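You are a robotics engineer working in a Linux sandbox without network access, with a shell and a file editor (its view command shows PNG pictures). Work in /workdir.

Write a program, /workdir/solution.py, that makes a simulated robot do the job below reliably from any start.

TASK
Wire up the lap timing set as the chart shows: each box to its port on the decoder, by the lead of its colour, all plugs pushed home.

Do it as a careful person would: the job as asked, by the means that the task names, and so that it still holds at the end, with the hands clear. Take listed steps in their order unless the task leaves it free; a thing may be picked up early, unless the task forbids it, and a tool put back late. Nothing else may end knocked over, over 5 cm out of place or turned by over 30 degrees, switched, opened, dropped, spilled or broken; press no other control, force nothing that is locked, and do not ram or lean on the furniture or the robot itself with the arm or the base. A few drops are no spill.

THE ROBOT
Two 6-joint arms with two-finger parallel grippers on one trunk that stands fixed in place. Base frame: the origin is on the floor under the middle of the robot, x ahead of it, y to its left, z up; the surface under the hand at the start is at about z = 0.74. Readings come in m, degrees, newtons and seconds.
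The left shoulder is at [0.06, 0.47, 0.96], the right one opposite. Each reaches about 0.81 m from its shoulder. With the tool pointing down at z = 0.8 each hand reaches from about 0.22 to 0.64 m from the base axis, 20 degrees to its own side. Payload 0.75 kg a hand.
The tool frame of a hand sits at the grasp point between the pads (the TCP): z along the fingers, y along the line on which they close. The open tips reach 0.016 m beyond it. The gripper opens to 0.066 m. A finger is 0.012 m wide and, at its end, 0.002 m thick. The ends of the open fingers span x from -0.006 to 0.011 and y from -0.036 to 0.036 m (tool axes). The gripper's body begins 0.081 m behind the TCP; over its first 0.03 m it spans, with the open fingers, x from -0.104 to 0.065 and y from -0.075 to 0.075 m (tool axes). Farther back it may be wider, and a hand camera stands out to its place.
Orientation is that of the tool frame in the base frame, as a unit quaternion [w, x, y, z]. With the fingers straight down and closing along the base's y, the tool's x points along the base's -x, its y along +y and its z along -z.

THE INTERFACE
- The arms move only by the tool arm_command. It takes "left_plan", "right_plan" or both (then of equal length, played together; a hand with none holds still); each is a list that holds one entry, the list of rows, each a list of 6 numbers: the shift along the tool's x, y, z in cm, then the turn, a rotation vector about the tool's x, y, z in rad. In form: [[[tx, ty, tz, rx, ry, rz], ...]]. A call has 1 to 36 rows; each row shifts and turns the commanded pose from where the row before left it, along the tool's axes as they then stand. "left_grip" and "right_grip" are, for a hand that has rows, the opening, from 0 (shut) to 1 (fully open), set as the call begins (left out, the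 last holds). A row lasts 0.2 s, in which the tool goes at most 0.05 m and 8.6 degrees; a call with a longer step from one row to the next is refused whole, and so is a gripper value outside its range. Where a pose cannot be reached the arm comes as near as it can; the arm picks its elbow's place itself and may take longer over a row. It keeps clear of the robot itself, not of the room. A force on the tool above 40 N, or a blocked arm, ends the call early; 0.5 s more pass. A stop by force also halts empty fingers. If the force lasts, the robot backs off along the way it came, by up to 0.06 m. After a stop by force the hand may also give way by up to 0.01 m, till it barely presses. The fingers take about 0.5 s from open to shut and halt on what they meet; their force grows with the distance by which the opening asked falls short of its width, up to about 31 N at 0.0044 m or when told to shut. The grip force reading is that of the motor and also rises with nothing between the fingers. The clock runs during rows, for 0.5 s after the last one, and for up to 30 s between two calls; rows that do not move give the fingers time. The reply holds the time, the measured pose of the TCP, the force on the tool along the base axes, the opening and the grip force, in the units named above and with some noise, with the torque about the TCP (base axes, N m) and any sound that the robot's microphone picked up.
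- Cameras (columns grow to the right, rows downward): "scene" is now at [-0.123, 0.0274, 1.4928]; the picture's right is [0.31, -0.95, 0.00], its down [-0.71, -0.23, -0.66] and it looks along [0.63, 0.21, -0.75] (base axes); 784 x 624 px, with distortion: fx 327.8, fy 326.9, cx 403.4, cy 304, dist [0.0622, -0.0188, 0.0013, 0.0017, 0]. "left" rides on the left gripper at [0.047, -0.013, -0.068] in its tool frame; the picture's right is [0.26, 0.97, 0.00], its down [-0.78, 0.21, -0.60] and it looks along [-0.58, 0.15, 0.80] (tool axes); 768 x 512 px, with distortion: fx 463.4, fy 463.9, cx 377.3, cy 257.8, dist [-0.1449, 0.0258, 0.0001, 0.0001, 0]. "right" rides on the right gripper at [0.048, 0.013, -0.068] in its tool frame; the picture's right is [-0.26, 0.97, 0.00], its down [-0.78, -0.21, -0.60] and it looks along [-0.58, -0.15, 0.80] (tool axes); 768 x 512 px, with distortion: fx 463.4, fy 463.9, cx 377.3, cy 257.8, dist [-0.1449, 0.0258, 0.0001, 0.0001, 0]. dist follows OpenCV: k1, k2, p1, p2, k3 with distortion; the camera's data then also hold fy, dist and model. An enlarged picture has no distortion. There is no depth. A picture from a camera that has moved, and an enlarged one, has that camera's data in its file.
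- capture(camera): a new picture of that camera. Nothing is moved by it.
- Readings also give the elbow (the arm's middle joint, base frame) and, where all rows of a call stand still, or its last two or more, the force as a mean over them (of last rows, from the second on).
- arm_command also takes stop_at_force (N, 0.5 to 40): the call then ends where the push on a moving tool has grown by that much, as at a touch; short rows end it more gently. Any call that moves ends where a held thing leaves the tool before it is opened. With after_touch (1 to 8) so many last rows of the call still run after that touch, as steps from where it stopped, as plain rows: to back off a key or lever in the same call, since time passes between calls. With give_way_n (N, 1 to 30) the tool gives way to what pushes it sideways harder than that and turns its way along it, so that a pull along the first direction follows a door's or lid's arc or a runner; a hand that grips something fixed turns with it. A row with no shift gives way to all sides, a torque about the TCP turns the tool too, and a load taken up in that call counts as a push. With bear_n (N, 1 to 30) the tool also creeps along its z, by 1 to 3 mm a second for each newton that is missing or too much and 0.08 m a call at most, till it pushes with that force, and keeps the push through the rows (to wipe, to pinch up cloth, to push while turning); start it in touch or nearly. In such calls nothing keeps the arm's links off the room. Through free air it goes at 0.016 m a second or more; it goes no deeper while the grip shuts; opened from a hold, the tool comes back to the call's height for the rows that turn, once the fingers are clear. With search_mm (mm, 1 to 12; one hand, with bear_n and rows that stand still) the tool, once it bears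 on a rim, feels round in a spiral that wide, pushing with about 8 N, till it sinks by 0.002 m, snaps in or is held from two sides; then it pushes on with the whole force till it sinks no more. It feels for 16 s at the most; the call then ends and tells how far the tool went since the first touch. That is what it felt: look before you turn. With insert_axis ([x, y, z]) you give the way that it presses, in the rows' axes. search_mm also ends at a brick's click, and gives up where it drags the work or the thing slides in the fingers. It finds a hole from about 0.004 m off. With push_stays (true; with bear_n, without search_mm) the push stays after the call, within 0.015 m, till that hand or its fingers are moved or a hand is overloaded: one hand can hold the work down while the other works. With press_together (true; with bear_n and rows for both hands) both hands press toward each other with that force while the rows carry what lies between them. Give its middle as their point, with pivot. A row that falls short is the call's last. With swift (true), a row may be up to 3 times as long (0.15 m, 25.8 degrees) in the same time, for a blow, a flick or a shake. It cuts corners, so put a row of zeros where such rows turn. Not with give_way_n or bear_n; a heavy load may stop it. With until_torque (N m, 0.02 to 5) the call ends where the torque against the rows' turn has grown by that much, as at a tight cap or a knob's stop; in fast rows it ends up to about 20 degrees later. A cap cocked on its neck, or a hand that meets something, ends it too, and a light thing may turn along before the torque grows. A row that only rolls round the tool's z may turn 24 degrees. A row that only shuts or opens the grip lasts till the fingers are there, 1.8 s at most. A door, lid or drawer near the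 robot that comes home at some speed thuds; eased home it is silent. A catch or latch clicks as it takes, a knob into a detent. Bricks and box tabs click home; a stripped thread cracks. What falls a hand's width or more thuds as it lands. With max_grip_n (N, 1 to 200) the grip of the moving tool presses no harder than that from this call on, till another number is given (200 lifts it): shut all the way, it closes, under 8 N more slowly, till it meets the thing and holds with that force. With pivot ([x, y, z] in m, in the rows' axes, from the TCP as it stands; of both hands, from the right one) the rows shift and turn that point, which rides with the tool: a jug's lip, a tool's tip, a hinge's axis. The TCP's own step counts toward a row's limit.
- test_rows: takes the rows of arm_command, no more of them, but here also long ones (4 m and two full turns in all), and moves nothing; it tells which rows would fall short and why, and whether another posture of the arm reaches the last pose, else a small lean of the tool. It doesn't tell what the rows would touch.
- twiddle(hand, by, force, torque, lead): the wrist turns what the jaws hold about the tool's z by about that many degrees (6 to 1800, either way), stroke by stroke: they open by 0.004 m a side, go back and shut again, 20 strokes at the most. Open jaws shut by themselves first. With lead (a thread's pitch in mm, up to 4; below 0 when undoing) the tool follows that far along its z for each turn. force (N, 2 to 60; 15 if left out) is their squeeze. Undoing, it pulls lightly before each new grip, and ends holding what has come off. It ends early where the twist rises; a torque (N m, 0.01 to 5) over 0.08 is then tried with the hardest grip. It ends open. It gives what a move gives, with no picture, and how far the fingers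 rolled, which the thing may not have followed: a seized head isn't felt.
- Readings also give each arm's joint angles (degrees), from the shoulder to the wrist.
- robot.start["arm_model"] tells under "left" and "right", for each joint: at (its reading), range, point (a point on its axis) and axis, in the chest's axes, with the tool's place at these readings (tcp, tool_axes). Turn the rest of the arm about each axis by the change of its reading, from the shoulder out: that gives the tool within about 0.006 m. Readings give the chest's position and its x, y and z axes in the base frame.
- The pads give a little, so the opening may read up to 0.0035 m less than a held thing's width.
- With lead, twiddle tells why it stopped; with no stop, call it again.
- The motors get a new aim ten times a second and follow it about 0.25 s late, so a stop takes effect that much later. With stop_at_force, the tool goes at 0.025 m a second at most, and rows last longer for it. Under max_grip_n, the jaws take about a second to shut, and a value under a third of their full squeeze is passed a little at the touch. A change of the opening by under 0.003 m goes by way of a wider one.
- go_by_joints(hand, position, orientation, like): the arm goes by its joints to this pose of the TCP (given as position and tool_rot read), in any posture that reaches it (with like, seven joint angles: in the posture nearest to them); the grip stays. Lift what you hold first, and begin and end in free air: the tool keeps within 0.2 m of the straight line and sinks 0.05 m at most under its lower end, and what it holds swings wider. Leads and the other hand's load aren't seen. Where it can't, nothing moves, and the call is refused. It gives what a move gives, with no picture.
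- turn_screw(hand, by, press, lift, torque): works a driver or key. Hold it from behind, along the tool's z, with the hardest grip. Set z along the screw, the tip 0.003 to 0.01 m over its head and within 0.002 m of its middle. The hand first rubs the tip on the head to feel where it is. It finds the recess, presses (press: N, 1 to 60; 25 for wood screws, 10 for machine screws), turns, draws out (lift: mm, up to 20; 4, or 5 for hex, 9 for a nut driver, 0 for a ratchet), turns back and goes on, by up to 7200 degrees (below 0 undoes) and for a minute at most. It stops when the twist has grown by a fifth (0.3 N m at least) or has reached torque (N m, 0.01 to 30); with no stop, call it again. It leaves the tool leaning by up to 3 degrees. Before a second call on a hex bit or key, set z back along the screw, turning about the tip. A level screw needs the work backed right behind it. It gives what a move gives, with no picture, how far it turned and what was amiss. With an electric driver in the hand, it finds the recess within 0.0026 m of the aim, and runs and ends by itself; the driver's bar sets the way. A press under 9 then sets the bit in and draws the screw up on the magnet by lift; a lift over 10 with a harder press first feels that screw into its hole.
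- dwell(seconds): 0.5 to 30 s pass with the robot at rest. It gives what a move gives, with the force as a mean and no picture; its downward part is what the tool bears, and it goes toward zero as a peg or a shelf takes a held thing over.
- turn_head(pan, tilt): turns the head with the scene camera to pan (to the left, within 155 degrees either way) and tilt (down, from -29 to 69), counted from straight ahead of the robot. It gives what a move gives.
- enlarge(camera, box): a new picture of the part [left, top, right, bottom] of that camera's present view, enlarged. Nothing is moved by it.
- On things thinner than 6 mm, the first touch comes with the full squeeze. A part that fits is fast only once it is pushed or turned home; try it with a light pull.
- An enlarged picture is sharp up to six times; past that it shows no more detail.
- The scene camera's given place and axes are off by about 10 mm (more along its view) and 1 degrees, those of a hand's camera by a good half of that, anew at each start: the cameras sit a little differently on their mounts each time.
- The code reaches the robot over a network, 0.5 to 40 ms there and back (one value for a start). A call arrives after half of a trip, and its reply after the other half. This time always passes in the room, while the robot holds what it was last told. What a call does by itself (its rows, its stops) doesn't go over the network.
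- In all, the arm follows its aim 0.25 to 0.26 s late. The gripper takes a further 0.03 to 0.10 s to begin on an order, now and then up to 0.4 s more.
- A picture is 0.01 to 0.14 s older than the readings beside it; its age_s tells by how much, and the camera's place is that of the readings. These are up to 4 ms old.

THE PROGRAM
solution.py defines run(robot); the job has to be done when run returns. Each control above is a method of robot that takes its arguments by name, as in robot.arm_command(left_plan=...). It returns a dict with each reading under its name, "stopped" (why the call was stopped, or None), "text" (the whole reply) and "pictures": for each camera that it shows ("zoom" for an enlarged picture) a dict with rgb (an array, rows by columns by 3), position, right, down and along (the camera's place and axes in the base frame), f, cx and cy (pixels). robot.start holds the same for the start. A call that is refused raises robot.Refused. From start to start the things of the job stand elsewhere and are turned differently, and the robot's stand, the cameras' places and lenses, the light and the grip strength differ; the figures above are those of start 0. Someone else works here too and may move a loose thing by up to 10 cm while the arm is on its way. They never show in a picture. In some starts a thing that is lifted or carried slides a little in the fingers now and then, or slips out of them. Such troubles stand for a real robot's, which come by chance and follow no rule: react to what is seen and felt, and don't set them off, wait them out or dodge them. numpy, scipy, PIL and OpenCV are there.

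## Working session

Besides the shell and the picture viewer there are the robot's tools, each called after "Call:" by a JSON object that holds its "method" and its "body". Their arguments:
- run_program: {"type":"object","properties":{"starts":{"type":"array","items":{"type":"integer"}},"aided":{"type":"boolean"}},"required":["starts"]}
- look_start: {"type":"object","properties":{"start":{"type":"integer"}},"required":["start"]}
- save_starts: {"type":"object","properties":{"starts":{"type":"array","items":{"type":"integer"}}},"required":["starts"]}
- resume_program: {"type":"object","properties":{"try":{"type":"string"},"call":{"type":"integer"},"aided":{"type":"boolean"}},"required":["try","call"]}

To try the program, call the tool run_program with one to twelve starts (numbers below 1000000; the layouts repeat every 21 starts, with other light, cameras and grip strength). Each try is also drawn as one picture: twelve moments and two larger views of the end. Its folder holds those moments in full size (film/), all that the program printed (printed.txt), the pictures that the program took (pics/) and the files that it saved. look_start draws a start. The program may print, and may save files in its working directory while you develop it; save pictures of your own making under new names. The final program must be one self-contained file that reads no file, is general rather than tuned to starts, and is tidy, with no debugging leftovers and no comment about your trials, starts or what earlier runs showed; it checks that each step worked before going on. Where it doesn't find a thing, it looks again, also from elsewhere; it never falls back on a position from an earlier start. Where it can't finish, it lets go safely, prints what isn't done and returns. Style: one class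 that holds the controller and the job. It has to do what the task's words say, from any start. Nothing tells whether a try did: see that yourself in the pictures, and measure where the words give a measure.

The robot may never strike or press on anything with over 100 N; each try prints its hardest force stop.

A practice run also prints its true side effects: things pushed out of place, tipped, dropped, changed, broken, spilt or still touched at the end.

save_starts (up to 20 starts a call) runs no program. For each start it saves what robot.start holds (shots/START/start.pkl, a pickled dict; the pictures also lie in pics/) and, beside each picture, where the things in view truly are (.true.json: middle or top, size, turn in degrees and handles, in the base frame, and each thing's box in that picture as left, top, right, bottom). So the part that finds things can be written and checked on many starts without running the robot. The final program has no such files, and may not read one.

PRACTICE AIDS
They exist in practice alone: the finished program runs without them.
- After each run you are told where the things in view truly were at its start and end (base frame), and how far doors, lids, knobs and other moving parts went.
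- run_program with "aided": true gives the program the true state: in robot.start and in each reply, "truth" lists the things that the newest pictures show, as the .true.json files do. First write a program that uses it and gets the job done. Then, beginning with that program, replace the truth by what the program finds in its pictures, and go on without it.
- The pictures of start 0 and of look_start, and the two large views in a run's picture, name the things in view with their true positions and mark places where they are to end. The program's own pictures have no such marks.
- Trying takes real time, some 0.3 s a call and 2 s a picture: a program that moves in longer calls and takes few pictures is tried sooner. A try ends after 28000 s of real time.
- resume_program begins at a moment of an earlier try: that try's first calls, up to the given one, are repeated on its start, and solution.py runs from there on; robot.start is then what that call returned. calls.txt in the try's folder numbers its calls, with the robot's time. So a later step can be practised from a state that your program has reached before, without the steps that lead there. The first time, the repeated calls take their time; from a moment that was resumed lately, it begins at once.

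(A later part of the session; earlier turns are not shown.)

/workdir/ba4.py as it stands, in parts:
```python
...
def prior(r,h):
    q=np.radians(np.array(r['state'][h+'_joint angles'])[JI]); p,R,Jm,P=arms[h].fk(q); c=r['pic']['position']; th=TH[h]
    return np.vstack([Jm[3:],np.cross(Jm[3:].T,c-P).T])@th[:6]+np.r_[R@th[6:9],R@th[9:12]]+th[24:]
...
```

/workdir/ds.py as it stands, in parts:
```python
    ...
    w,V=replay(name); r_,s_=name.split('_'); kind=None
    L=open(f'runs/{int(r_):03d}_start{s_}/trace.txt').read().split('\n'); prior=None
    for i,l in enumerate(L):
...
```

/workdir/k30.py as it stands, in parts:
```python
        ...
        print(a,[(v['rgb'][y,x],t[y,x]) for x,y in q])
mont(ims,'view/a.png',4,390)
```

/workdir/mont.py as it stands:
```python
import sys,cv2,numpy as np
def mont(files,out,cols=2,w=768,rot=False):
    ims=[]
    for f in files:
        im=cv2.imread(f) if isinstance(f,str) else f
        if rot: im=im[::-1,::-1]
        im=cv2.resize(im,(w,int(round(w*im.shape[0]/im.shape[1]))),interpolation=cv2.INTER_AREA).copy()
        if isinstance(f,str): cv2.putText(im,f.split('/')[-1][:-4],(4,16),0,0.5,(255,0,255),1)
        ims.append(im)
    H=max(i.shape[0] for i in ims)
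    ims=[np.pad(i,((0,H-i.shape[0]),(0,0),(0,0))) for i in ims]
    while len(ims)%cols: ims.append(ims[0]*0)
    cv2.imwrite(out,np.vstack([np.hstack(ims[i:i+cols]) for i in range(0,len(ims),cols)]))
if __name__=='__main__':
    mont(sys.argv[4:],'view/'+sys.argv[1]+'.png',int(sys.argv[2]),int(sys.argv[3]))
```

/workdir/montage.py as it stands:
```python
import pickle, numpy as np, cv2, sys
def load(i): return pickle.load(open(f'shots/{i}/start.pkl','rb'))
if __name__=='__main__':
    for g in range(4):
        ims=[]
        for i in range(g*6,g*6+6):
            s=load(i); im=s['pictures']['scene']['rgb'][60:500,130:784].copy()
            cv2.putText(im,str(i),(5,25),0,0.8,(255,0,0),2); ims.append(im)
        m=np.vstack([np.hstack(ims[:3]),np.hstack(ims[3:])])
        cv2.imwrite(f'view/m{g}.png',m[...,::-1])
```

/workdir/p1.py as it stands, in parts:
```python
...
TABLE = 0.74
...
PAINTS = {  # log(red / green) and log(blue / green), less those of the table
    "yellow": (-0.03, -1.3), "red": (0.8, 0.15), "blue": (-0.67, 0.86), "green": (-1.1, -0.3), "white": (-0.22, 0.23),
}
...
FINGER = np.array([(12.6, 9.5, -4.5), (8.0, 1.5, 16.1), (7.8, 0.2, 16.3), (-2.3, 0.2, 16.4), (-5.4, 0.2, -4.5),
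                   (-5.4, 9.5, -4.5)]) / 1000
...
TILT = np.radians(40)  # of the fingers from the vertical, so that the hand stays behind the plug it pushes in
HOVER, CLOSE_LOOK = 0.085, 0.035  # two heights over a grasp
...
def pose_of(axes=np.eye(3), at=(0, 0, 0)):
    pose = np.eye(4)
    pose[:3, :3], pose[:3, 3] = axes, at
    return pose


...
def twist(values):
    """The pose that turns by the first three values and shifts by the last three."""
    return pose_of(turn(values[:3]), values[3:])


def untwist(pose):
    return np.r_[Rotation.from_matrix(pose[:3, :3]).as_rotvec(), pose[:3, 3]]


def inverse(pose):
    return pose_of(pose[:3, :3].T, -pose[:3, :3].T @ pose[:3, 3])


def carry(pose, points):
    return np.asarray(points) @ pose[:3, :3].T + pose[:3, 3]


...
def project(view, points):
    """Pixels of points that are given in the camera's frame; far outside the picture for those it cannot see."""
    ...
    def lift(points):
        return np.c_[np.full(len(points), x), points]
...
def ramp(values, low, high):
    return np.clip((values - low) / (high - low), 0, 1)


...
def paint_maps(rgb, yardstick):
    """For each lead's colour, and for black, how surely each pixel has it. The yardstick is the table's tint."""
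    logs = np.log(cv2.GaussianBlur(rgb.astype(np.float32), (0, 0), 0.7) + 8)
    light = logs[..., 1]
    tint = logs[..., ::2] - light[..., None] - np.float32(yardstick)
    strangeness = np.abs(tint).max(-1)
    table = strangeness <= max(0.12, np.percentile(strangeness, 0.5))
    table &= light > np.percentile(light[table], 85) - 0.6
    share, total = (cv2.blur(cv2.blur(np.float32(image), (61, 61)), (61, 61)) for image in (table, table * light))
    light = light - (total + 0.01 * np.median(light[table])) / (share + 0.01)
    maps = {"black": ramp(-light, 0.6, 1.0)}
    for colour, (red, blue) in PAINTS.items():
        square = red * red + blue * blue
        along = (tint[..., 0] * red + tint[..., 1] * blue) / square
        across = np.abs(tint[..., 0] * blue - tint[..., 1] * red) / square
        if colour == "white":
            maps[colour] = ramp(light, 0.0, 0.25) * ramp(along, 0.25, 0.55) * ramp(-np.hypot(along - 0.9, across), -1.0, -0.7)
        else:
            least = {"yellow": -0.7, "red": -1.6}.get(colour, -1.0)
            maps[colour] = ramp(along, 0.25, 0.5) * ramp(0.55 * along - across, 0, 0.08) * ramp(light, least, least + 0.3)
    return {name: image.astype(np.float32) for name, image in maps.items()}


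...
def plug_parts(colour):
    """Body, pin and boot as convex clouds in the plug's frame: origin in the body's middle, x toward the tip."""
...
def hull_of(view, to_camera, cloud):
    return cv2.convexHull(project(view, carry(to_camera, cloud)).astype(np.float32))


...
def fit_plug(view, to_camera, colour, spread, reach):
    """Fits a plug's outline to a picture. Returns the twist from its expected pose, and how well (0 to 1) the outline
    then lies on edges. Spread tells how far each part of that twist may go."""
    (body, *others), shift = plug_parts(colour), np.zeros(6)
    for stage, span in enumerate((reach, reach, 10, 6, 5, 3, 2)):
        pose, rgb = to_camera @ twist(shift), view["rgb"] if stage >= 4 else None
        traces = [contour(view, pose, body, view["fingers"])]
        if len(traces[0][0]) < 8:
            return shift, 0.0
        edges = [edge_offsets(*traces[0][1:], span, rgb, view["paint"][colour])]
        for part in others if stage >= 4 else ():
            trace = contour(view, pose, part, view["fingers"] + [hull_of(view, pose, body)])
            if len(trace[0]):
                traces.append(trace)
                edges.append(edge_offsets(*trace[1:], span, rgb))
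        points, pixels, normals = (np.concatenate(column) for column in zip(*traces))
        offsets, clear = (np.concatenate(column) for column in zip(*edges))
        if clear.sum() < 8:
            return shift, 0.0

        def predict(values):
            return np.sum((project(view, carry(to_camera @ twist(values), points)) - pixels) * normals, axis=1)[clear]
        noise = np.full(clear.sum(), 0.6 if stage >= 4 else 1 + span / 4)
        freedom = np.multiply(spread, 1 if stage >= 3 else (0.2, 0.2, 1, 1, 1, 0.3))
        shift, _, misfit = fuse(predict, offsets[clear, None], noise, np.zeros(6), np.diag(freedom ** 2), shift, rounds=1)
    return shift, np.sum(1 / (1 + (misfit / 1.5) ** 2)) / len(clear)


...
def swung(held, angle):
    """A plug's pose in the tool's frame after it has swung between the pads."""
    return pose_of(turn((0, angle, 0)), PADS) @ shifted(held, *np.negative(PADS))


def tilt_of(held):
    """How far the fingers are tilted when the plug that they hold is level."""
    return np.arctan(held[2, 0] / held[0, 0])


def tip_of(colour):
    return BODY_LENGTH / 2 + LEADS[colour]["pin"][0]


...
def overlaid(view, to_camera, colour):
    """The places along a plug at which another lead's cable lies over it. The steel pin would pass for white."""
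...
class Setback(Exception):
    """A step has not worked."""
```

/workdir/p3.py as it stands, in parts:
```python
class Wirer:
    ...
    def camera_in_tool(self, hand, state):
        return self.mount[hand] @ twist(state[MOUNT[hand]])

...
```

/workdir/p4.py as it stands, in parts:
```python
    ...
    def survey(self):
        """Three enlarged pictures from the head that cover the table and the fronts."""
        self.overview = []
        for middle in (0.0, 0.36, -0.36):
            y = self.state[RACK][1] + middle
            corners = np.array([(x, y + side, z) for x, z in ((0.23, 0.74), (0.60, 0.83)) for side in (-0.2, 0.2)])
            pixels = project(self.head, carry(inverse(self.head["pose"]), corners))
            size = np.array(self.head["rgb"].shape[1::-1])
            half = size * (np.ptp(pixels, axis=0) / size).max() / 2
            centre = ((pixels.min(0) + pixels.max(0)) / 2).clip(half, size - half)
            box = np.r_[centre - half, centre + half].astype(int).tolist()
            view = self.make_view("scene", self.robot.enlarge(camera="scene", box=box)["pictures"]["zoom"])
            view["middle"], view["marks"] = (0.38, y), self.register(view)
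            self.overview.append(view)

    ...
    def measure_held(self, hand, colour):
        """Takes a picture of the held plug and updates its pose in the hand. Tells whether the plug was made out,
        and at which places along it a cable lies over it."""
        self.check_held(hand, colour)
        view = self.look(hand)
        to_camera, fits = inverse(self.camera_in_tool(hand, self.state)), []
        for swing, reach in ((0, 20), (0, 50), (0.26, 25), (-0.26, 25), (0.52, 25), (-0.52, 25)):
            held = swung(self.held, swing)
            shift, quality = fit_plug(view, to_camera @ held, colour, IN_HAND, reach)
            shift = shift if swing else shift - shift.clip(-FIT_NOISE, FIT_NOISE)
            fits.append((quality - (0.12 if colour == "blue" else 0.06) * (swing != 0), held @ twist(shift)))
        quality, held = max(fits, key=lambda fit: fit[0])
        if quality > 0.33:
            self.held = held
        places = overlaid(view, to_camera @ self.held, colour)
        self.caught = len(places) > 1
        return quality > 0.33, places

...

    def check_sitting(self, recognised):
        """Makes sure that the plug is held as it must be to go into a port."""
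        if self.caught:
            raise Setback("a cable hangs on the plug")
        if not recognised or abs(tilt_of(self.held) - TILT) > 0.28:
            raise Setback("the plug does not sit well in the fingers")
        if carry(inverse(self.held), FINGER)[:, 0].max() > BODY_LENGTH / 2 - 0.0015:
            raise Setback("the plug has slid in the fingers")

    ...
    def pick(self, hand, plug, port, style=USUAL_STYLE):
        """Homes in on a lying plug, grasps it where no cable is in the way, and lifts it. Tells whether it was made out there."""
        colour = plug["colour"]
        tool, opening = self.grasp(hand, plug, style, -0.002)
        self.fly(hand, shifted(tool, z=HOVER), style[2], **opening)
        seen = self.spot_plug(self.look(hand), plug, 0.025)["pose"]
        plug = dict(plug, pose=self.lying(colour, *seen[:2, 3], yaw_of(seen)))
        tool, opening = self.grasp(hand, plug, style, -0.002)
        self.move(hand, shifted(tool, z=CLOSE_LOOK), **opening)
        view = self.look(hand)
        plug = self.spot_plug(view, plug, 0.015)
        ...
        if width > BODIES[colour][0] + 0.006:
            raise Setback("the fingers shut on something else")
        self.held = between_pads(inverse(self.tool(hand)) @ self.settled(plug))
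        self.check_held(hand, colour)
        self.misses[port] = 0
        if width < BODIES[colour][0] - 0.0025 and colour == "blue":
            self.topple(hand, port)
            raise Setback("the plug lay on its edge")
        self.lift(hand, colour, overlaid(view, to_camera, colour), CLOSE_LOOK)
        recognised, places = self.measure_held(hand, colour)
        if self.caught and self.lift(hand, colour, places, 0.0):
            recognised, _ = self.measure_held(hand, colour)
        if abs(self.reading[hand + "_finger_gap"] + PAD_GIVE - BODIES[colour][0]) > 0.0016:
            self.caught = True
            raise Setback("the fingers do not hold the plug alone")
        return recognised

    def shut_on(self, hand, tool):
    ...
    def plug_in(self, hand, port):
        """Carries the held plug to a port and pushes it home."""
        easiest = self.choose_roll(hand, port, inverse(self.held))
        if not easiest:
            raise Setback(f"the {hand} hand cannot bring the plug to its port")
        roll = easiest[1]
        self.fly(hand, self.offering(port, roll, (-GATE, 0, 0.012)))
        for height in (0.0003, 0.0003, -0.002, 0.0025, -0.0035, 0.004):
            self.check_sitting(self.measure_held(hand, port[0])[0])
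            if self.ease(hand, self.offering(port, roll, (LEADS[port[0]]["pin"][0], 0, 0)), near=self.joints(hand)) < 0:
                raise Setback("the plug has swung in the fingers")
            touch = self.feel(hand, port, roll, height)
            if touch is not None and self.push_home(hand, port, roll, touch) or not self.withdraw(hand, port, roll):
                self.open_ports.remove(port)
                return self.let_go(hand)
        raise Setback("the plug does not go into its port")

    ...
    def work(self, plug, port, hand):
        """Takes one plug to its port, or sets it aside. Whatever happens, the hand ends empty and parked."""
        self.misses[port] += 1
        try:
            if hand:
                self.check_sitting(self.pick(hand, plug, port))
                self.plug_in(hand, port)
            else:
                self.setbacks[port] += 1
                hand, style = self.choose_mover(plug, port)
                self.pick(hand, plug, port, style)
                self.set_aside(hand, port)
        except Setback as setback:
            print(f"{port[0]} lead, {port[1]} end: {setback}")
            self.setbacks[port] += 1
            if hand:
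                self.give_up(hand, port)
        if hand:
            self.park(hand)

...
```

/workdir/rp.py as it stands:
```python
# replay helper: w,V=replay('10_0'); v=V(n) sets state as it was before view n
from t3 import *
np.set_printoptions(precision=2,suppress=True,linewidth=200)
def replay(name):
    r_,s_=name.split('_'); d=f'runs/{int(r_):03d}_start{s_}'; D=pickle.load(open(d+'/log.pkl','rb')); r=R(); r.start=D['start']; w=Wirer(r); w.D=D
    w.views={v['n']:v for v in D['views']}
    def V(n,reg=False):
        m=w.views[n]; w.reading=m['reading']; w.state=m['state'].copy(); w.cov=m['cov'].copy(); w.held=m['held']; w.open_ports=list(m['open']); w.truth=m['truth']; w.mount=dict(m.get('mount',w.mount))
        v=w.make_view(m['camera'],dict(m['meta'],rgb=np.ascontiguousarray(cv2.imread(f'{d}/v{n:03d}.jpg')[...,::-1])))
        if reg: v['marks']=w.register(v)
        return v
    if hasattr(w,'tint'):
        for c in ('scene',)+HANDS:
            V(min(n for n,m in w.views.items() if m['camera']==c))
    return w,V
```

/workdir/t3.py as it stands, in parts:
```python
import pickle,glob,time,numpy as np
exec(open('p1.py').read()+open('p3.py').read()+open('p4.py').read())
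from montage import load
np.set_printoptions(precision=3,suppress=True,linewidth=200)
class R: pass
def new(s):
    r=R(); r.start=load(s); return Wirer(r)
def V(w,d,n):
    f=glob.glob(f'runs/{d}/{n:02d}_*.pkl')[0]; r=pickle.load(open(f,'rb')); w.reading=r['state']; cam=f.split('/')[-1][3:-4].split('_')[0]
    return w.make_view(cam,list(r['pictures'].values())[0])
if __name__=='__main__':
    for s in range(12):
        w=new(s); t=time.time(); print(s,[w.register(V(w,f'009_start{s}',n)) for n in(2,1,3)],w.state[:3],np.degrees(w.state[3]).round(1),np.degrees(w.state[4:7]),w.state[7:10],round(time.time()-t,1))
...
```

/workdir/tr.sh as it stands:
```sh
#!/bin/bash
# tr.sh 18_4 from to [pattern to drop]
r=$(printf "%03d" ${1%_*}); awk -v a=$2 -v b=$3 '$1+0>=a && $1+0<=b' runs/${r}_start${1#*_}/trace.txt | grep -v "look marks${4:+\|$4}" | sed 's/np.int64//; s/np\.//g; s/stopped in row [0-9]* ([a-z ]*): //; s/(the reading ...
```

```bash
cd /workdir && cat > k33.py <<'E'
import sys
from rp import *
from mont import mont
ims=[]
for a in sys.argv[1:]:
    name,n,c=a.split(':'); w,V=replay(name); v=V(int(n)); h=v['camera']; c=next(k for k in LEADS if k[0]==c)
    tc=inverse(w.camera_in_tool(h,w.state)); before=w.held.copy()
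    w.look=lambda hand:v; w.measure_held(h,c); d=untwist(inverse(before)@w.held)
    sh,q=fit_plug(v,tc@before,c,IN_HAND,20); print(a,np.degrees(d[:3]),d[3:]*1000,'q %.2f'%q,np.degrees(sh[:3]),sh[3:]*1000)
    p=project(v,carry(tc@w.held,(0.004,0,0))).astype(int); x0,y0=p[0]-90,max(p[1]-130,0)
    for img in (v['rgb'][...,::-1],cv2.cvtColor((v['paint'][c]*255).astype(np.uint8),cv2.COLOR_GRAY2BGR)):
        im=cv2.resize(np.ascontiguousarray(img[y0:y0+260,x0:x0+180]),None,fx=3,fy=3,interpolation=cv2.INTER_CUBIC)
        for pose,col in((before,(0,0,255)),(before@twist(sh),(255,0,255))):
            for part in plug_parts(c): cv2.polylines(im,[np.round((hull_of(v,tc@pose,part)-(x0,y0))*3+1).astype(np.int32)],True,col,1,cv2.LINE_AA)
        ims.append(im)
mont(ims,'view/a.png',len(ims) if len(ims)<7 else 6,1560//min(6,len(ims)))
E
python3 k33.py 27_105:150:w 27_105:152:w
```

```text
27_105:150:w [ 0.   0.  -0.1] [0.18 0.12 0.  ] q 0.58 [ 0.    0.51 -0.1 ] [0.18 0.12 0.05]
27_105:152:w [0.   2.35 2.78] [ 2.2   1.09 -2.29] q 0.35 [0.   5.22 2.78] [ 2.2   1.09 -4.29]
```

View /workdir/view/a.png

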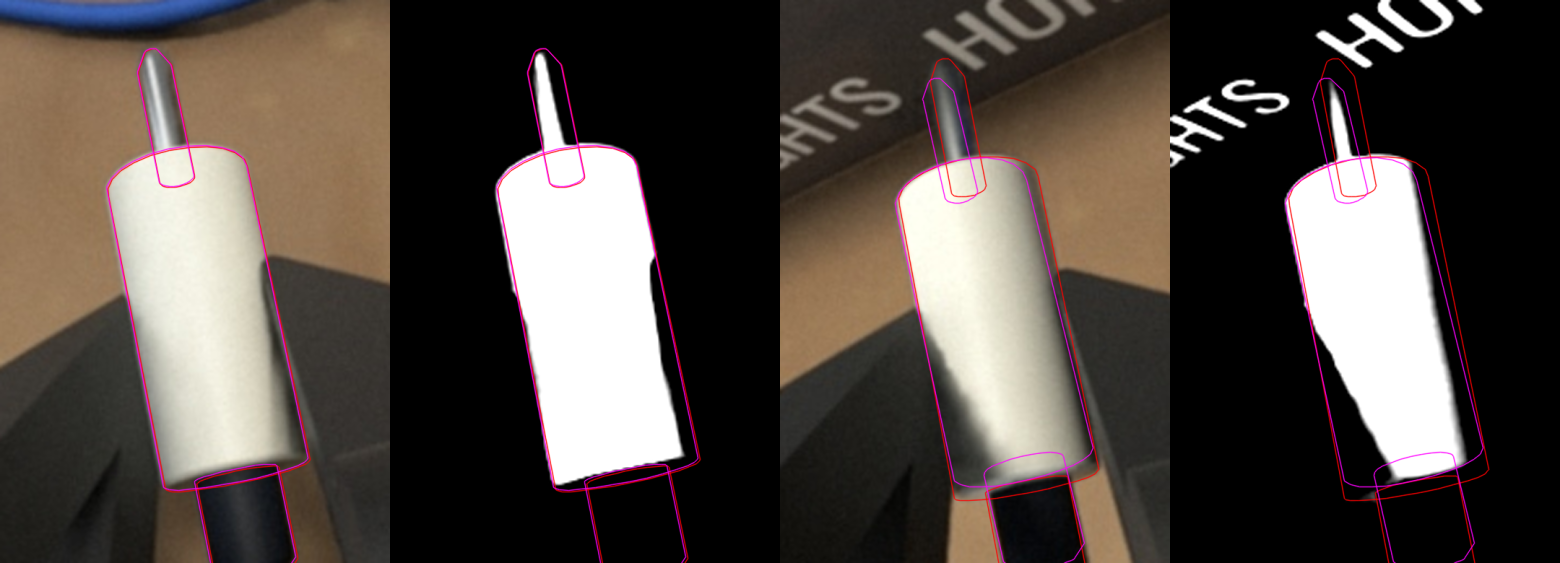

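```bash
cd /workdir && cat > k34.py <<'E'
# benchmark of in-hand fits: lift view then gate view from the logged table prior
import sys,re,glob,pickle
from rp import *
import t3
G=Wirer.measure_held.__globals__
def cases(name,col):
    r_,s_=name.split('_'); job=None; out=[]
    for l in open(f'runs/{int(r_):03d}_start{s_}/trace.txt'):
        if ' JOB ' in l: job=[] if col in l else None; out+= [job] if job is not None else []
        elif '   held ' in l and job is not None: job.append(int(l.split()[0]))
    return [j[:2] for j in out if len(j)>=2]
def pale(rgb,yard,lo,hi,a0=.25,a1=.55):
    logs = np.log(cv2.GaussianBlur(rgb.astype(np.float32), (0, 0), 0.7) + 8); light = logs[..., 1]
    tint = logs[..., ::2] - light[..., None] - np.float32(yard); st=np.abs(tint).max(-1)
    table = st <= max(0.12, np.percentile(st, 0.5)); table &= light > np.percentile(light[table], 85) - 0.6
    share, total = (cv2.blur(cv2.blur(np.float32(i), (61, 61)), (61, 61)) for i in (table, table * light))
    light = light - (total + 0.01 * np.median(light[table])) / (share + 0.01)
    red,blue=PAINTS['white']; sq=red*red+blue*blue
    along = (tint[..., 0] * red + tint[..., 1] * blue) / sq; across = np.abs(tint[..., 0] * blue - tint[..., 1] * red) / sq
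    return (ramp(light, lo,hi) * ramp(along, a0,a1) * ramp(-np.hypot(along - 0.9, across), -1.0, -0.7)).astype(np.float32)
if __name__=='__main__':
  col=sys.argv[1]; VAR=[None,(-.4,-.15),(-.7,-.4),(-.7,-.4,.15,.4)] if col=='white' else [None]; R_=[[] for _ in VAR]
  for name in sys.argv[2:]:
    w,V=replay(name)
    for ns in cases(name,col):
        vs=[(V(n),w.state.copy(),w.reading) for n in ns]; h=vs[0][0]['camera']; prior=w.views[ns[0]]['held']
        for k,var in enumerate(VAR):
            w.held=prior.copy(); tips=[carry(prior,(tip_of(col),0,0))]; ok=[]
            for v,st,rd in vs:
                v=dict(v,paint=dict(v['paint']))
                if var: v['paint']['white']=pale(v['rgb'],w.tint[h],*var)
                w.state,w.reading=st,rd; w.look=lambda hand:v; ok.append(w.measure_held(h,col)[0]); tips.append(carry(w.held,(tip_of(col),0,0)))
            ax=prior[:3,:3]; R_[k].append((name,ns[1],np.r_[(tips[1]-tips[0])@ax,(tips[2]-tips[1])@ax]*1000,ok))
  pickle.dump(R_,open(f'view/b{col}{sys.argv[2]}.pkl','wb'))
E
(python3 k34.py white 27_100 27_101 27_102 27_103 27_104 27_105 27_106 27_107 27_108 27_109 27_111 & python3 k34.py white 25_13 25_14 25_15 25_16 25_17 25_18 25_19 25_20 25_24 25_27 20_4 20_5 20_8 20_10 20_11 20_12; wait)
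cat > k35.py <<'E'
import pickle,glob,sys,numpy as np
np.set_printoptions(precision=1,suppress=True,linewidth=200)
P=[pickle.load(open(f,'rb')) for f in glob.glob(f'view/b{sys.argv[1]}*.pkl')]
for k in range(len(P[0])):
    R=[r for p in P for r in p[k] if not(r[0]=='27_109' and r[1]>230)]; E=np.array([r[2] for r in R])
    print(k,len(R),'mean',E.mean(0),'rms',np.sqrt((E**2).mean(0)),'max',np.abs(E).max(0),'unrec',sum(not all(r[3]) for r in R),' '.join('%s:%d'%r[:2] for r in R if np.abs(r[2][3:5]).max()>1.2))
E
python3 k35.py white
```

```text
0 61 mean [ 1.  -0.1 -0.3  0.2  0.4 -0.5] rms [2.2 0.7 1.  0.6 0.8 1.6] max [9.4 3.  4.1 2.4 2.7 6.4] unrec 1 20_4:141 20_11:114 27_100:169 27_105:152 27_105:238 27_107:176 27_109:172
1 61 mean [ 1.  -0.1 -0.1  0.   0.1 -0. ] rms [2.1 0.6 0.6 0.4 0.4 0.4] max [8.6 2.7 1.9 1.2 1.2 2.4] unrec 0 27_100:169
2 61 mean [ 0.9 -0.1 -0.1  0.1  0.1  0. ] rms [2.1 0.7 0.5 0.4 0.4 0.4] max [8.4 3.2 1.9 1.1 1.3 1.3] unrec 0 25_13:113
3 61 mean [ 0.7 -0.1 -0.1  0.2  0.1  0. ] rms [1.8 0.5 0.7 1.2 0.4 0.3] max [8.2 1.6 2.2 8.9 1.9 1.3] unrec 1 25_13:113
```

```bash
cd /workdir && python3 - <<'E'
s=open('p1.py').read()
s=s.replace('''            maps[colour] = ramp(light, 0.0, 0.25) * ramp(along, 0.25, 0.55) * ramp(-np.hypot(along - 0.9, across), -1.0, -0.7)
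''','''            maps["pale"] = ramp(light, -0.55, -0.3) * ramp(along, 0.25, 0.55) * ramp(-np.hypot(along - 0.9, across), -1.0, -0.7)
            maps[colour] = maps["pale"] * ramp(light, 0.0, 0.25)
''')
s=s.replace('''"""For each lead's colour, and for black, how surely each pixel has it. The yardstick is the table's tint."""''','''"""How surely each pixel is black, pale (white, even in the shade) or of a lead's colour. The yardstick is the table's tint."""''')
s=s.replace('''    (body, *others), shift = plug_parts(colour), np.zeros(6)
''','''    (body, *others), shift = plug_parts(colour), np.zeros(6)
    paint = view["paint"]["pale" if colour == "white" else colour]
''').replace('span, rgb, view["paint"][colour])]','span, rgb, paint)]')
open('p1.py','w').write(s)
E
rm view/bwhite*; sed -i "s/VAR=\[None,.*else \[None\];/VAR=[None];/" k34.py
A="27_100 27_101 27_102 27_103 27_104 27_105 27_106 27_107 27_108 27_109 27_111"; B="25_13 25_14 25_15 25_16 25_17 25_18 25_19 25_20 25_24 25_27 20_4 20_5"
for c in white yellow red blue green; do (python3 k34.py $c $A & python3 k34.py $c $B; wait); echo $c; python3 k35.py $c; done
```

```text
white
0 52 mean [ 0.9 -0.1 -0.2  0.2  0.  -0.1] rms [2.  0.6 0.8 1.3 0.4 0.6] max [8.4 1.5 2.5 8.8 1.4 3.2] unrec 1 25_13:113
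yellow
0 44 mean [ 0.6 -0.1 -0.2  0.   0.3  0. ] rms [0.9 0.5 0.8 0.4 0.4 0.5] max [2.9 1.1 3.4 1.5 0.9 2.3] unrec 0 25_15:293 27_103:384
red
0 44 mean [ 0.4 -0.2 -0.2 -0.   0.2  0.1] rms [1.  0.4 0.4 0.3 0.3 0.6] max [3.2 1.1 1.4 1.1 1.  3.2] unrec 0 
blue
0 44 mean [0.3 0.1 0.  0.1 0.1 0. ] rms [1.1 0.4 0.5 0.4 0.2 0.3] max [4.  1.  1.5 2.3 0.8 1.5] unrec 0 25_24:182
green
0 44 mean [ 0.5 -0.2  0.1  0.1  0.   0.1] rms [1.1 0.5 0.6 0.5 0.2 0.4] max [3.1 1.1 2.8 1.3 0.5 1.4] unrec 0 27_100:637 25_19:406
```

```bash
cd /workdir && ./tr.sh 25_13 103 114 'drive|SURVEY|press|look' | cut -c1-130; python3 k33.py 25_13:111:w 25_13:113:w
```

```text
103 drive r [335 98 843] err [ -2. -4.7 -11.9] rot 1.4 q [ 70 43 78 139 -27 57] F [-2.0, -3.5, 4.6] 
104 spot [346.4 88.4 744.9] yaw 4 pitch -0 TRUTH err [ 3.4 -0.4 -2.1] yaw 4 tilt 90
105 drive r [329 97 792] err [-0.5 0.4 -0.9] rot 0.4 q [ 70 48 78 131 -22 66] F [-0.6, -3.8, 4.7] 
106 spot [347. 88.2 745.2] yaw 4 pitch 0 TRUTH err [ 4. -0.7 -1.8] yaw 4 tilt 90
107 drive r [323 96 770] err [-0.4 0.2 0.9] rot 0.2 q [ 71 50 79 124 -21 74] F [1.3, 4.1, 4.9] 
108 drive r [322 96 756] err [1. 1.2 1.2] rot 0.2 q [ 70 52 78 123 -20 76] F [-4.6, -13.4, 9.4] 
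109 grip 0.0 0.0122
110 drive r [326 99 798] err [-0.3 -1.7 -8.4] rot 0.8 q [ 70 48 79 130 -22 68] F [5.8, 17.8, -8.8] 
111 held True [ 1.2 -4. ] [ 8.5 -1. 0. ] tilt 42 pitch -2 gap 0.0122 TRUTH err [ 3.5 -1.4 1.3] yaw 37 tilt 90
112 drive r [ 404 -338 804] err [2.7 1.7 1.7] rot 0.6 q [ 28 15 143 38 -21 161] F [-6.8, -2.1, 6.2] 
113 held True [-0. 1.9] [ 0.4 0.6 -0.5] tilt 42 pitch 0 gap 0.0122 TRUTH err [ 3. -0.9 3.1] yaw 2 tilt 92
114 drive r [ 420 -338 793] err [-0. 0.1 0.7] rot 0.3 q [ 27 18 140 38 -21 161] F [-8.9, -4.0, 6.8] 
25_13:111:w [0. 0. 0.] [0. 0. 0.] q 0.20 [ 0.    7.31 -0.37] [ 4.53 -1.38  0.48]
25_13:113:w [ 0.   -2.25  1.28] [ 0.45  0.62 -0.56] q 0.57 [ 0.   -6.25  1.09] [ 0.48  0.64 -2.6 ]
```

View /workdir/view/a.png

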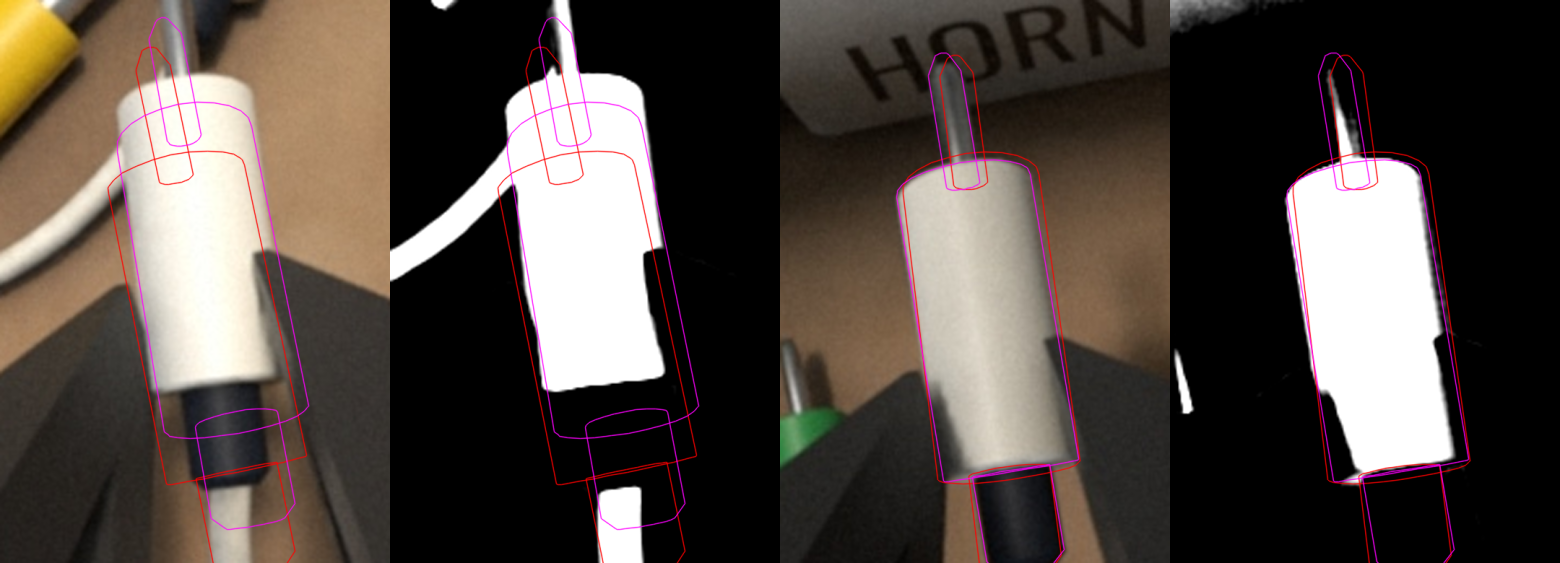

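```bash
cd /workdir && python3 - <<'E'
s=open('p4.py').read()
old=s[s.index('        for swing, reach in ((0, 20)'):s.index('        quality, held = max(fits')]
new='''        for swing, slide, reach in ((0, 0, 20), (0, 0, 50), (0, 0.007, 25), (0, -0.007, 25),
                                    (0.26, 0, 25), (-0.26, 0, 25), (0.52, 0, 25), (-0.52, 0, 25)):
            held = swung(self.held, swing) @ pose_of(at=(slide, 0, 0))
            shift, quality = fit_plug(view, to_camera @ held, colour, IN_HAND, reach)
            shift = shift if swing else shift - shift.clip(-FIT_NOISE, FIT_NOISE)
            doubt = (0.12 if colour == "blue" else 0.06) * (swing != 0) + 0.04 * (slide != 0)
            fits.append((quality - doubt, held @ twist(shift)))
'''
s=s.replace(old,new)
open('p4.py','w').write(s)
E
A="27_100 27_101 27_102 27_103 27_104 27_105 27_106 27_107 27_108 27_109 27_111"; B="25_13 25_14 25_15 25_16 25_17 25_18 25_19 25_20 25_24 25_27 20_4 20_5"
for c in white blue green; do (python3 k34.py $c $A & python3 k34.py $c $B; wait); echo $c; python3 k35.py $c; done; ./tr.sh 27_100 337 411 'drive|SURVEY|look' | cut -c1-110 | awk 'NR<9 || !/press/ || NR%3==0'
```

```text
white
0 52 mean [ 1.1 -0.1 -0.2  0.   0.1 -0.1] rms [2.3 0.7 0.8 0.5 0.4 0.6] max [8.3 3.  2.5 1.2 1.1 3.2] unrec 0 
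blue
0 44 mean [0.3 0.1 0.  0.1 0.1 0. ] rms [1.1 0.4 0.5 0.4 0.2 0.3] max [4.  1.  1.5 2.3 0.8 1.5] unrec 0 25_24:182
green
0 44 mean [ 0.4 -0.2  0.   0.1  0.   0. ] rms [1.1 0.4 0.6 0.5 0.2 0.3] max [3.1 1.1 2.8 1.3 0.5 1. ] unrec 0 27_100:637 27_105:301 25_19:406
337 SURVEY [29, 8, 13] r(402,316,8|1.3) r(422,256,-12|1.5) y(409,-15,-43|1.4) b(395,-129,-72|1.4) b(374,-172,-
337 SURVEY [29, 8, 13] r(402,316,8|1.3) r(422,256,-12|1.5) y(409,-15,-43|1.4) b(395,-129,-72|1.4) b(374,-172,-
337 ORDER ybrg rd:0.2
337 JOB ('yellow', 'decoder') left [409. -15.4] -44
338 drive l [407 -5 843] err [-4. -3.6 -5.9] rot 0.9 q [ 57 35 91 152 -16 43] F [-6.1, 8.2, 4.8] 
339 spot [406.7 -14.4 743.7] yaw -44 pitch -3 TRUTH err [ 0.9 0.7 -3.8] yaw -82 tilt 87
340 drive l [406 -4 793] err [-1.7 0.2 -0.9] rot 0.4 q [ 57 40 93 131 -10 64] F [0.1, -3.3, 4.5] 
341 spot [406.8 -14.6 744. ] yaw -44 pitch -3 TRUTH err [ 1. 0.5 -3.5] yaw -82 tilt 87
342 drive l [405 -4 772] err [-0.3 2.8 -1.9] rot 0.7 q [ 57 43 93 122 -10 74] F [-5.0, 9.0, 8.9] 
343 drive l [405 -5 772] err [-2.3 -0.6 -1.2] rot 0.4 q [ 57 43 92 123 -9 73] F [-4.3, 8.6, 8.9] 
344 drive l [406 -4 772] err [ 0.6 0.3 -0.4] rot 0.4 q [ 56 43 92 124 -9 71] F [-2.4, 3.7, -2.6] 
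345 drive l [405 -3 757] err [-0.6 -0.9 1.5] rot 0.2 q [ 57 45 92 115 -9 80] F [-5.3, 9.5, 12.0] 
346 grip 0.0 0.0123
347 drive l [405 -5 798] err [-1.6 0.3 -6. ] rot 0.3 q [ 57 41 93 133 -10 63] F [6.7, -12.5, -11.5] 
348 held True [-0. -0.7] [ 2.1 -0.6 -0.7] tilt 40 pitch -0 gap 0.0123 TRUTH err [ 1.3 -0.2 -2. ] yaw -55 tilt 
349 drive l [399 106 804] err [ 0.4 -1.3 3.1] rot 0.2 q [ 60 33 102 121 -39 111] F [-6.6, 8.8, 4.3] 
350 held True [ 0.2 -0.2] [-1.1 0.5 0. ] tilt 40 pitch -0 gap 0.0123 TRUTH err [ 1. 0.2 -1. ] yaw -9 tilt 87
351 drive l [416 107 793] err [-1.2 -0.1 0.5] rot 0.6 q [ 58 36 100 121 -38 111] F [-8.4, 8.7, 4.9] 
352 drive l [421 105 794] err [-0.7 1. -0.9] rot 0.6 q [ 57 37 99 121 -38 111] F [-8.0, 9.1, 5.0] 
353 drive l [424 106 794] err [-1.4 0.5 -1. ] rot 0.5 q [ 57 37 99 121 -38 110] F [-8.2, 9.9, 4.9] 
354 press [0. 1.2 0.3] (3, 0, 0) -> [1.2 0.8 0.7] F [-7.5, 7.3, 5.2]
355 FEEL h 0.3 roll 0 1.2
356 press [ 5.6 -1.1 1.5] (9, 0, 0) -> [ 7. -0.6 1.2] F [-10.9, 7.3, 1.8]
359 press [12.2 -1.2 1.1] ((9), 0, 0) -> [11.1 -1. 1. ] F [-16.3, 11.9, 5.6]
362 press [14.2 -1.4 0.7] ((12), 0, 0) -> [13.9 -1.5 0.9] F [-15.8, 11.2, 5.1]
365 press [17.6 -1.6 0.6] ((12), 0, 0) -> [16.9 -1.5 0.6] F [-15.7, 8.9, 3.9]
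368 press [18.2 -1.6 -0.1] ((21), 0, 0) -> [17.8 -1.6 -0.3] F [-26.1, 13.5, 6.0]
371 press [19.9 -2. -1.1] ((24), 0, 0) -> [19.6 -1.6 -1.1] F [-32.1, 18.2, 6.0]
374 TROUBLE the force on the tool passed its limit at 40 N 
375 PUSH False [19.7 -1.7 -1.3]
378 press [14.6 -1.5 -0.2] (-6, 0, 0) -> [13.1 -1.4 0. ] F [10.9, -8.5, -13.3]
381 press [ 4.4 -1.9 0.3] (-6, 0, 0) -> [ 2.9 -2.1 0.6] F [10.4, -10.8, -11.6]
382 drive l [400 106 804] err [ 2.5 -5. 9.8] rot 1.6 q [ 59 33 102 120 -39 112] F [8.2, -12.0, -8.4] 
383 held True [0. 0.9] [-0.3 0. 0. ] tilt 40 pitch 1 gap 0.0123 TRUTH err [ 1.2 -0.7 -1.1] yaw -2 tilt 89
384 drive l [417 107 793] err [ 1.4 -1.9 7.1] rot 1.0 q [ 57 35 100 120 -37 111] F [-7.6, 9.6, 4.8] 
385 drive l [421 107 794] err [ 0.4 -1.2 1.1] rot 0.3 q [ 57 36 100 119 -37 111] F [-5.5, 5.6, 3.1] 
386 drive l [423 108 793] err [-0.6 -0.4 0.9] rot 0.5 q [ 57 36 100 119 -37 111] F [-5.2, 7.0, 4.8] 
387 drive l [423 108 793] err [-0.6 -0.1 -0.5] rot 0.3 q [ 57 37 100 119 -37 111] F [-7.2, 8.9, 5.4] 
389 FEEL h 0.3 roll 0 0.9
392 press [13.2 -1.1 0.1] ((9), 0, 0) -> [13.4 -0.8 0.3] F [-13.7, 11.3, 3.1]
395 press [18.4 -1.1 -0.3] ((9), 0, 0) -> [17.8 -1.3 -0.8] F [-19.0, 13.7, 6.8]
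398 press [20.8 -1.4 -1.6] ((12), 0, 0) -> [20.1 -1.4 -1.8] F [-27.1, 18.5, 8.7]
400 TROUBLE the force on the tool passed its limit at 40 N 
400 press [21.4 -1.5 -2. ] ((18), 0, 0) -> [20.5 -1.2 -2.2] F [-1.1, 0.0, 1.0]
403 heard snap
405 press [30.4 -0.8 -1.3] (0, 0, 0) -> [30.2 -0.7 -1.1] F [-5.8, 7.0, 0.5]
405 PUSH True [30.2 -0.7 -1.1]
406 grip 0.027 0.0273
407 drive l [440 103 827] err [ 0.9 -2.5 -0.4] rot 0.4 q [ 55 34 96 125 -38 102] F [9.3, -12.0, -8.7] 
408 drive l [ 340 470 1000] err [-0.4 2.6 -0.3] rot 1.5 q [ 13 -35 142 149 -42 51] F [9.5, -4.0, 1.5] 
```

```bash
cd /workdir && cat > k36.py <<'E'
import sys,re,glob,pickle
from t3 import *
rows=[]
for d in sorted(glob.glob('runs/02[057]_start*')):
    D=pickle.load(open(d+'/log.pkl','rb')); VW={v['n']:v for v in D['views']}; jobs=[]
    for l in open(d+'/trace.txt'):
        if ' JOB ' in l or 'INSPECT' in l or 'TUG' in l: jobs.append(dict(l=l,held=[],ev=[]))
        elif not jobs: continue
        elif '   held ' in l: jobs[-1]['held'].append((int(l.split()[0]),float(re.search(r'gap ([\d.]+)',l)[1])))
        elif 'TROUBLE' in l: jobs[-1]['ev'].append('stop' if 'force' in l else 'left')
        elif 'PUSH False' in l: jobs[-1]['ev'].append('miss')
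        elif 'FEEL' in l and 'None' in l: jobs[-1]['ev'].append('nc')
        elif 'slipped' in l: jobs[-1]['ev'].append('slip')
    for j in jobs:
        if ' JOB ' in j['l'] and j['held']:
            n,gap=j['held'][0]; h=VW[n]['held']; z=carry(inverse(h),FINGER)[:,2]*np.sign((inverse(h))[2,2]*-1)
            rows.append((round(z.min()*1000,1),gap,d[6:8]+'_'+d[14:],n,re.search(r"'(\w)",j['l'])[1],'shift' if 'None' in j['l'] else '',j['ev']))
rows.sort(reverse=True)
print(len(rows),np.percentile([r[0] for r in rows],[0,10,50,90]))
for r in rows[:14]: print(*r)
print('trouble:',[(float(r[0]),r[2],r[3],r[4],'+'.join(r[6])) for r in rows[14:] if r[6]])
E
python3 k36.py
```

```text
403 [-7.6 -6.4 -5.5 -4. ]
-0.2 0.0182 20_10 805 b  []
-0.2 0.0148 20_12 108 b shift []
-1.5 0.0119 27_103 153 w  ['stop', 'left', 'slip']
-1.6 0.0148 27_111 272 b  []
-1.7 0.0148 25_13 289 b  []
-2.0 0.0152 20_10 130 b shift []
-2.0 0.0147 25_14 55 b shift []
-2.4 0.0128 27_111 86 w  []
-2.5 0.0148 25_20 172 b  []
-2.8 0.0148 27_111 156 b shift []
-2.9 0.0126 27_109 137 w  []
-2.9 0.0122 25_13 111 w  []
-3.1 0.0153 25_19 201 b  []
-3.1 0.0149 27_103 59 b shift []
trouble: [(-3.7, '25_18', 208, 'b', 'nc+miss+stop'), (-3.9, '25_27', 156, 'w', 'miss'), (-4.1, '25_20', 202, 'b', 'stop'), (-4.2, '27_100', 421, 'b', 'nc'), (-4.2, '27_108', 164, 'w', 'stop'), (-4.4, '27_109', 61, 'b', 'left'), (-4.4, '25_20', 232, 'y', 'stop+miss'), (-4.6, '25_19', 231, 'b', 'stop'), (-4.7, '20_10', 312, 'b', 'left'), (-4.7, '20_12', 131, 'w', 'miss+miss'), (-4.7, '27_100', 348, 'y', 'stop+miss+stop'), (-5.0, '25_17', 152, 'b', 'miss'), (-5.0, '27_107', 174, 'w', 'stop+stop+miss'), (-5.2, '20_10', 149, 'w', 'miss+miss'), (-5.6, '27_100', 665, 'g', 'left'), (-6.3, '27_105', 150, 'w', 'nc+nc+nc+nc+nc+miss'), (-6.3, '20_8',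 362, 'g', 'stop'), (-6.4, '27_106', 177, 'w', 'stop+miss'), (-6.7, '20_4', 270, 'y', 'left'), (-7.3, '20_4', 139, 'w', 'stop')]
```

```bash
cd /workdir && python3 - <<'E'
s=open('p4.py').read()
old=s[s.index('    def check_sitting(self, recognised):'):s.index('        if carry(inverse(self.held), FINGER)[:, 0].max()')]
new='''    def check_sitting(self, port, sound):
        """Makes sure that the plug is held as it must be to go into a port; sound tells whether the grasp seems so.

        Once many fresh grasps have been turned down, every other doubtful one is left for the push to judge."""
        wary = self.setbacks[port] < 6 or self.setbacks[port] % 2
        if wary and self.caught:
            raise Setback("a cable hangs on the plug")
        if wary and not sound or abs(tilt_of(self.held) - TILT) > 0.28:
            raise Setback("the plug does not sit well in the fingers")
'''
s=s.replace(old,new)
s=s.replace('self.check_sitting(self.measure_held(hand, port[0])[0])','self.check_sitting(port, self.measure_held(hand, port[0])[0])')
s=s.replace('self.check_sitting(self.pick(hand, plug, port))','self.check_sitting(port, self.pick(hand, plug, port))')
s=s.replace('''"""Homes in on a lying plug, grasps it where no cable is in the way, and lifts it. Tells whether it was made out there."""''','''"""Homes in on a lying plug, grasps it where no cable is in the way, and lifts it.
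        Tells whether the grasp is sound: the plug is made out in the fingers, and a round one is held below its middle."""''')
s=s.replace('''        self.lift(hand, colour, overlaid(view, to_camera, colour), CLOSE_LOOK)
''','''        deep = colour == "blue" or carry(inverse(self.held), FINGER)[:, 2].min() < -0.002
        self.lift(hand, colour, overlaid(view, to_camera, colour), CLOSE_LOOK)
''')
s=s.replace('''            raise Setback("the fingers do not hold the plug alone")
        return recognised
''','''            raise Setback("the fingers do not hold the plug alone")
        return recognised and deep
''')
s=s.replace("for x, z in ((0.23, 0.74), (0.60, 0.83))","for x, z in ((0.23, TABLE), (0.60, TABLE + 0.09))")
open('p4.py','w').write(s)
E
cat p1.py p3.py p4.py > view/all.py && python3 -m py_compile view/all.py && grep -n "check_sitting" p4.py
```

```text
241:    def check_sitting(self, port, sound):
652:            self.check_sitting(port, self.measure_held(hand, port[0])[0])
731:                self.check_sitting(port, self.pick(hand, plug, port))
```

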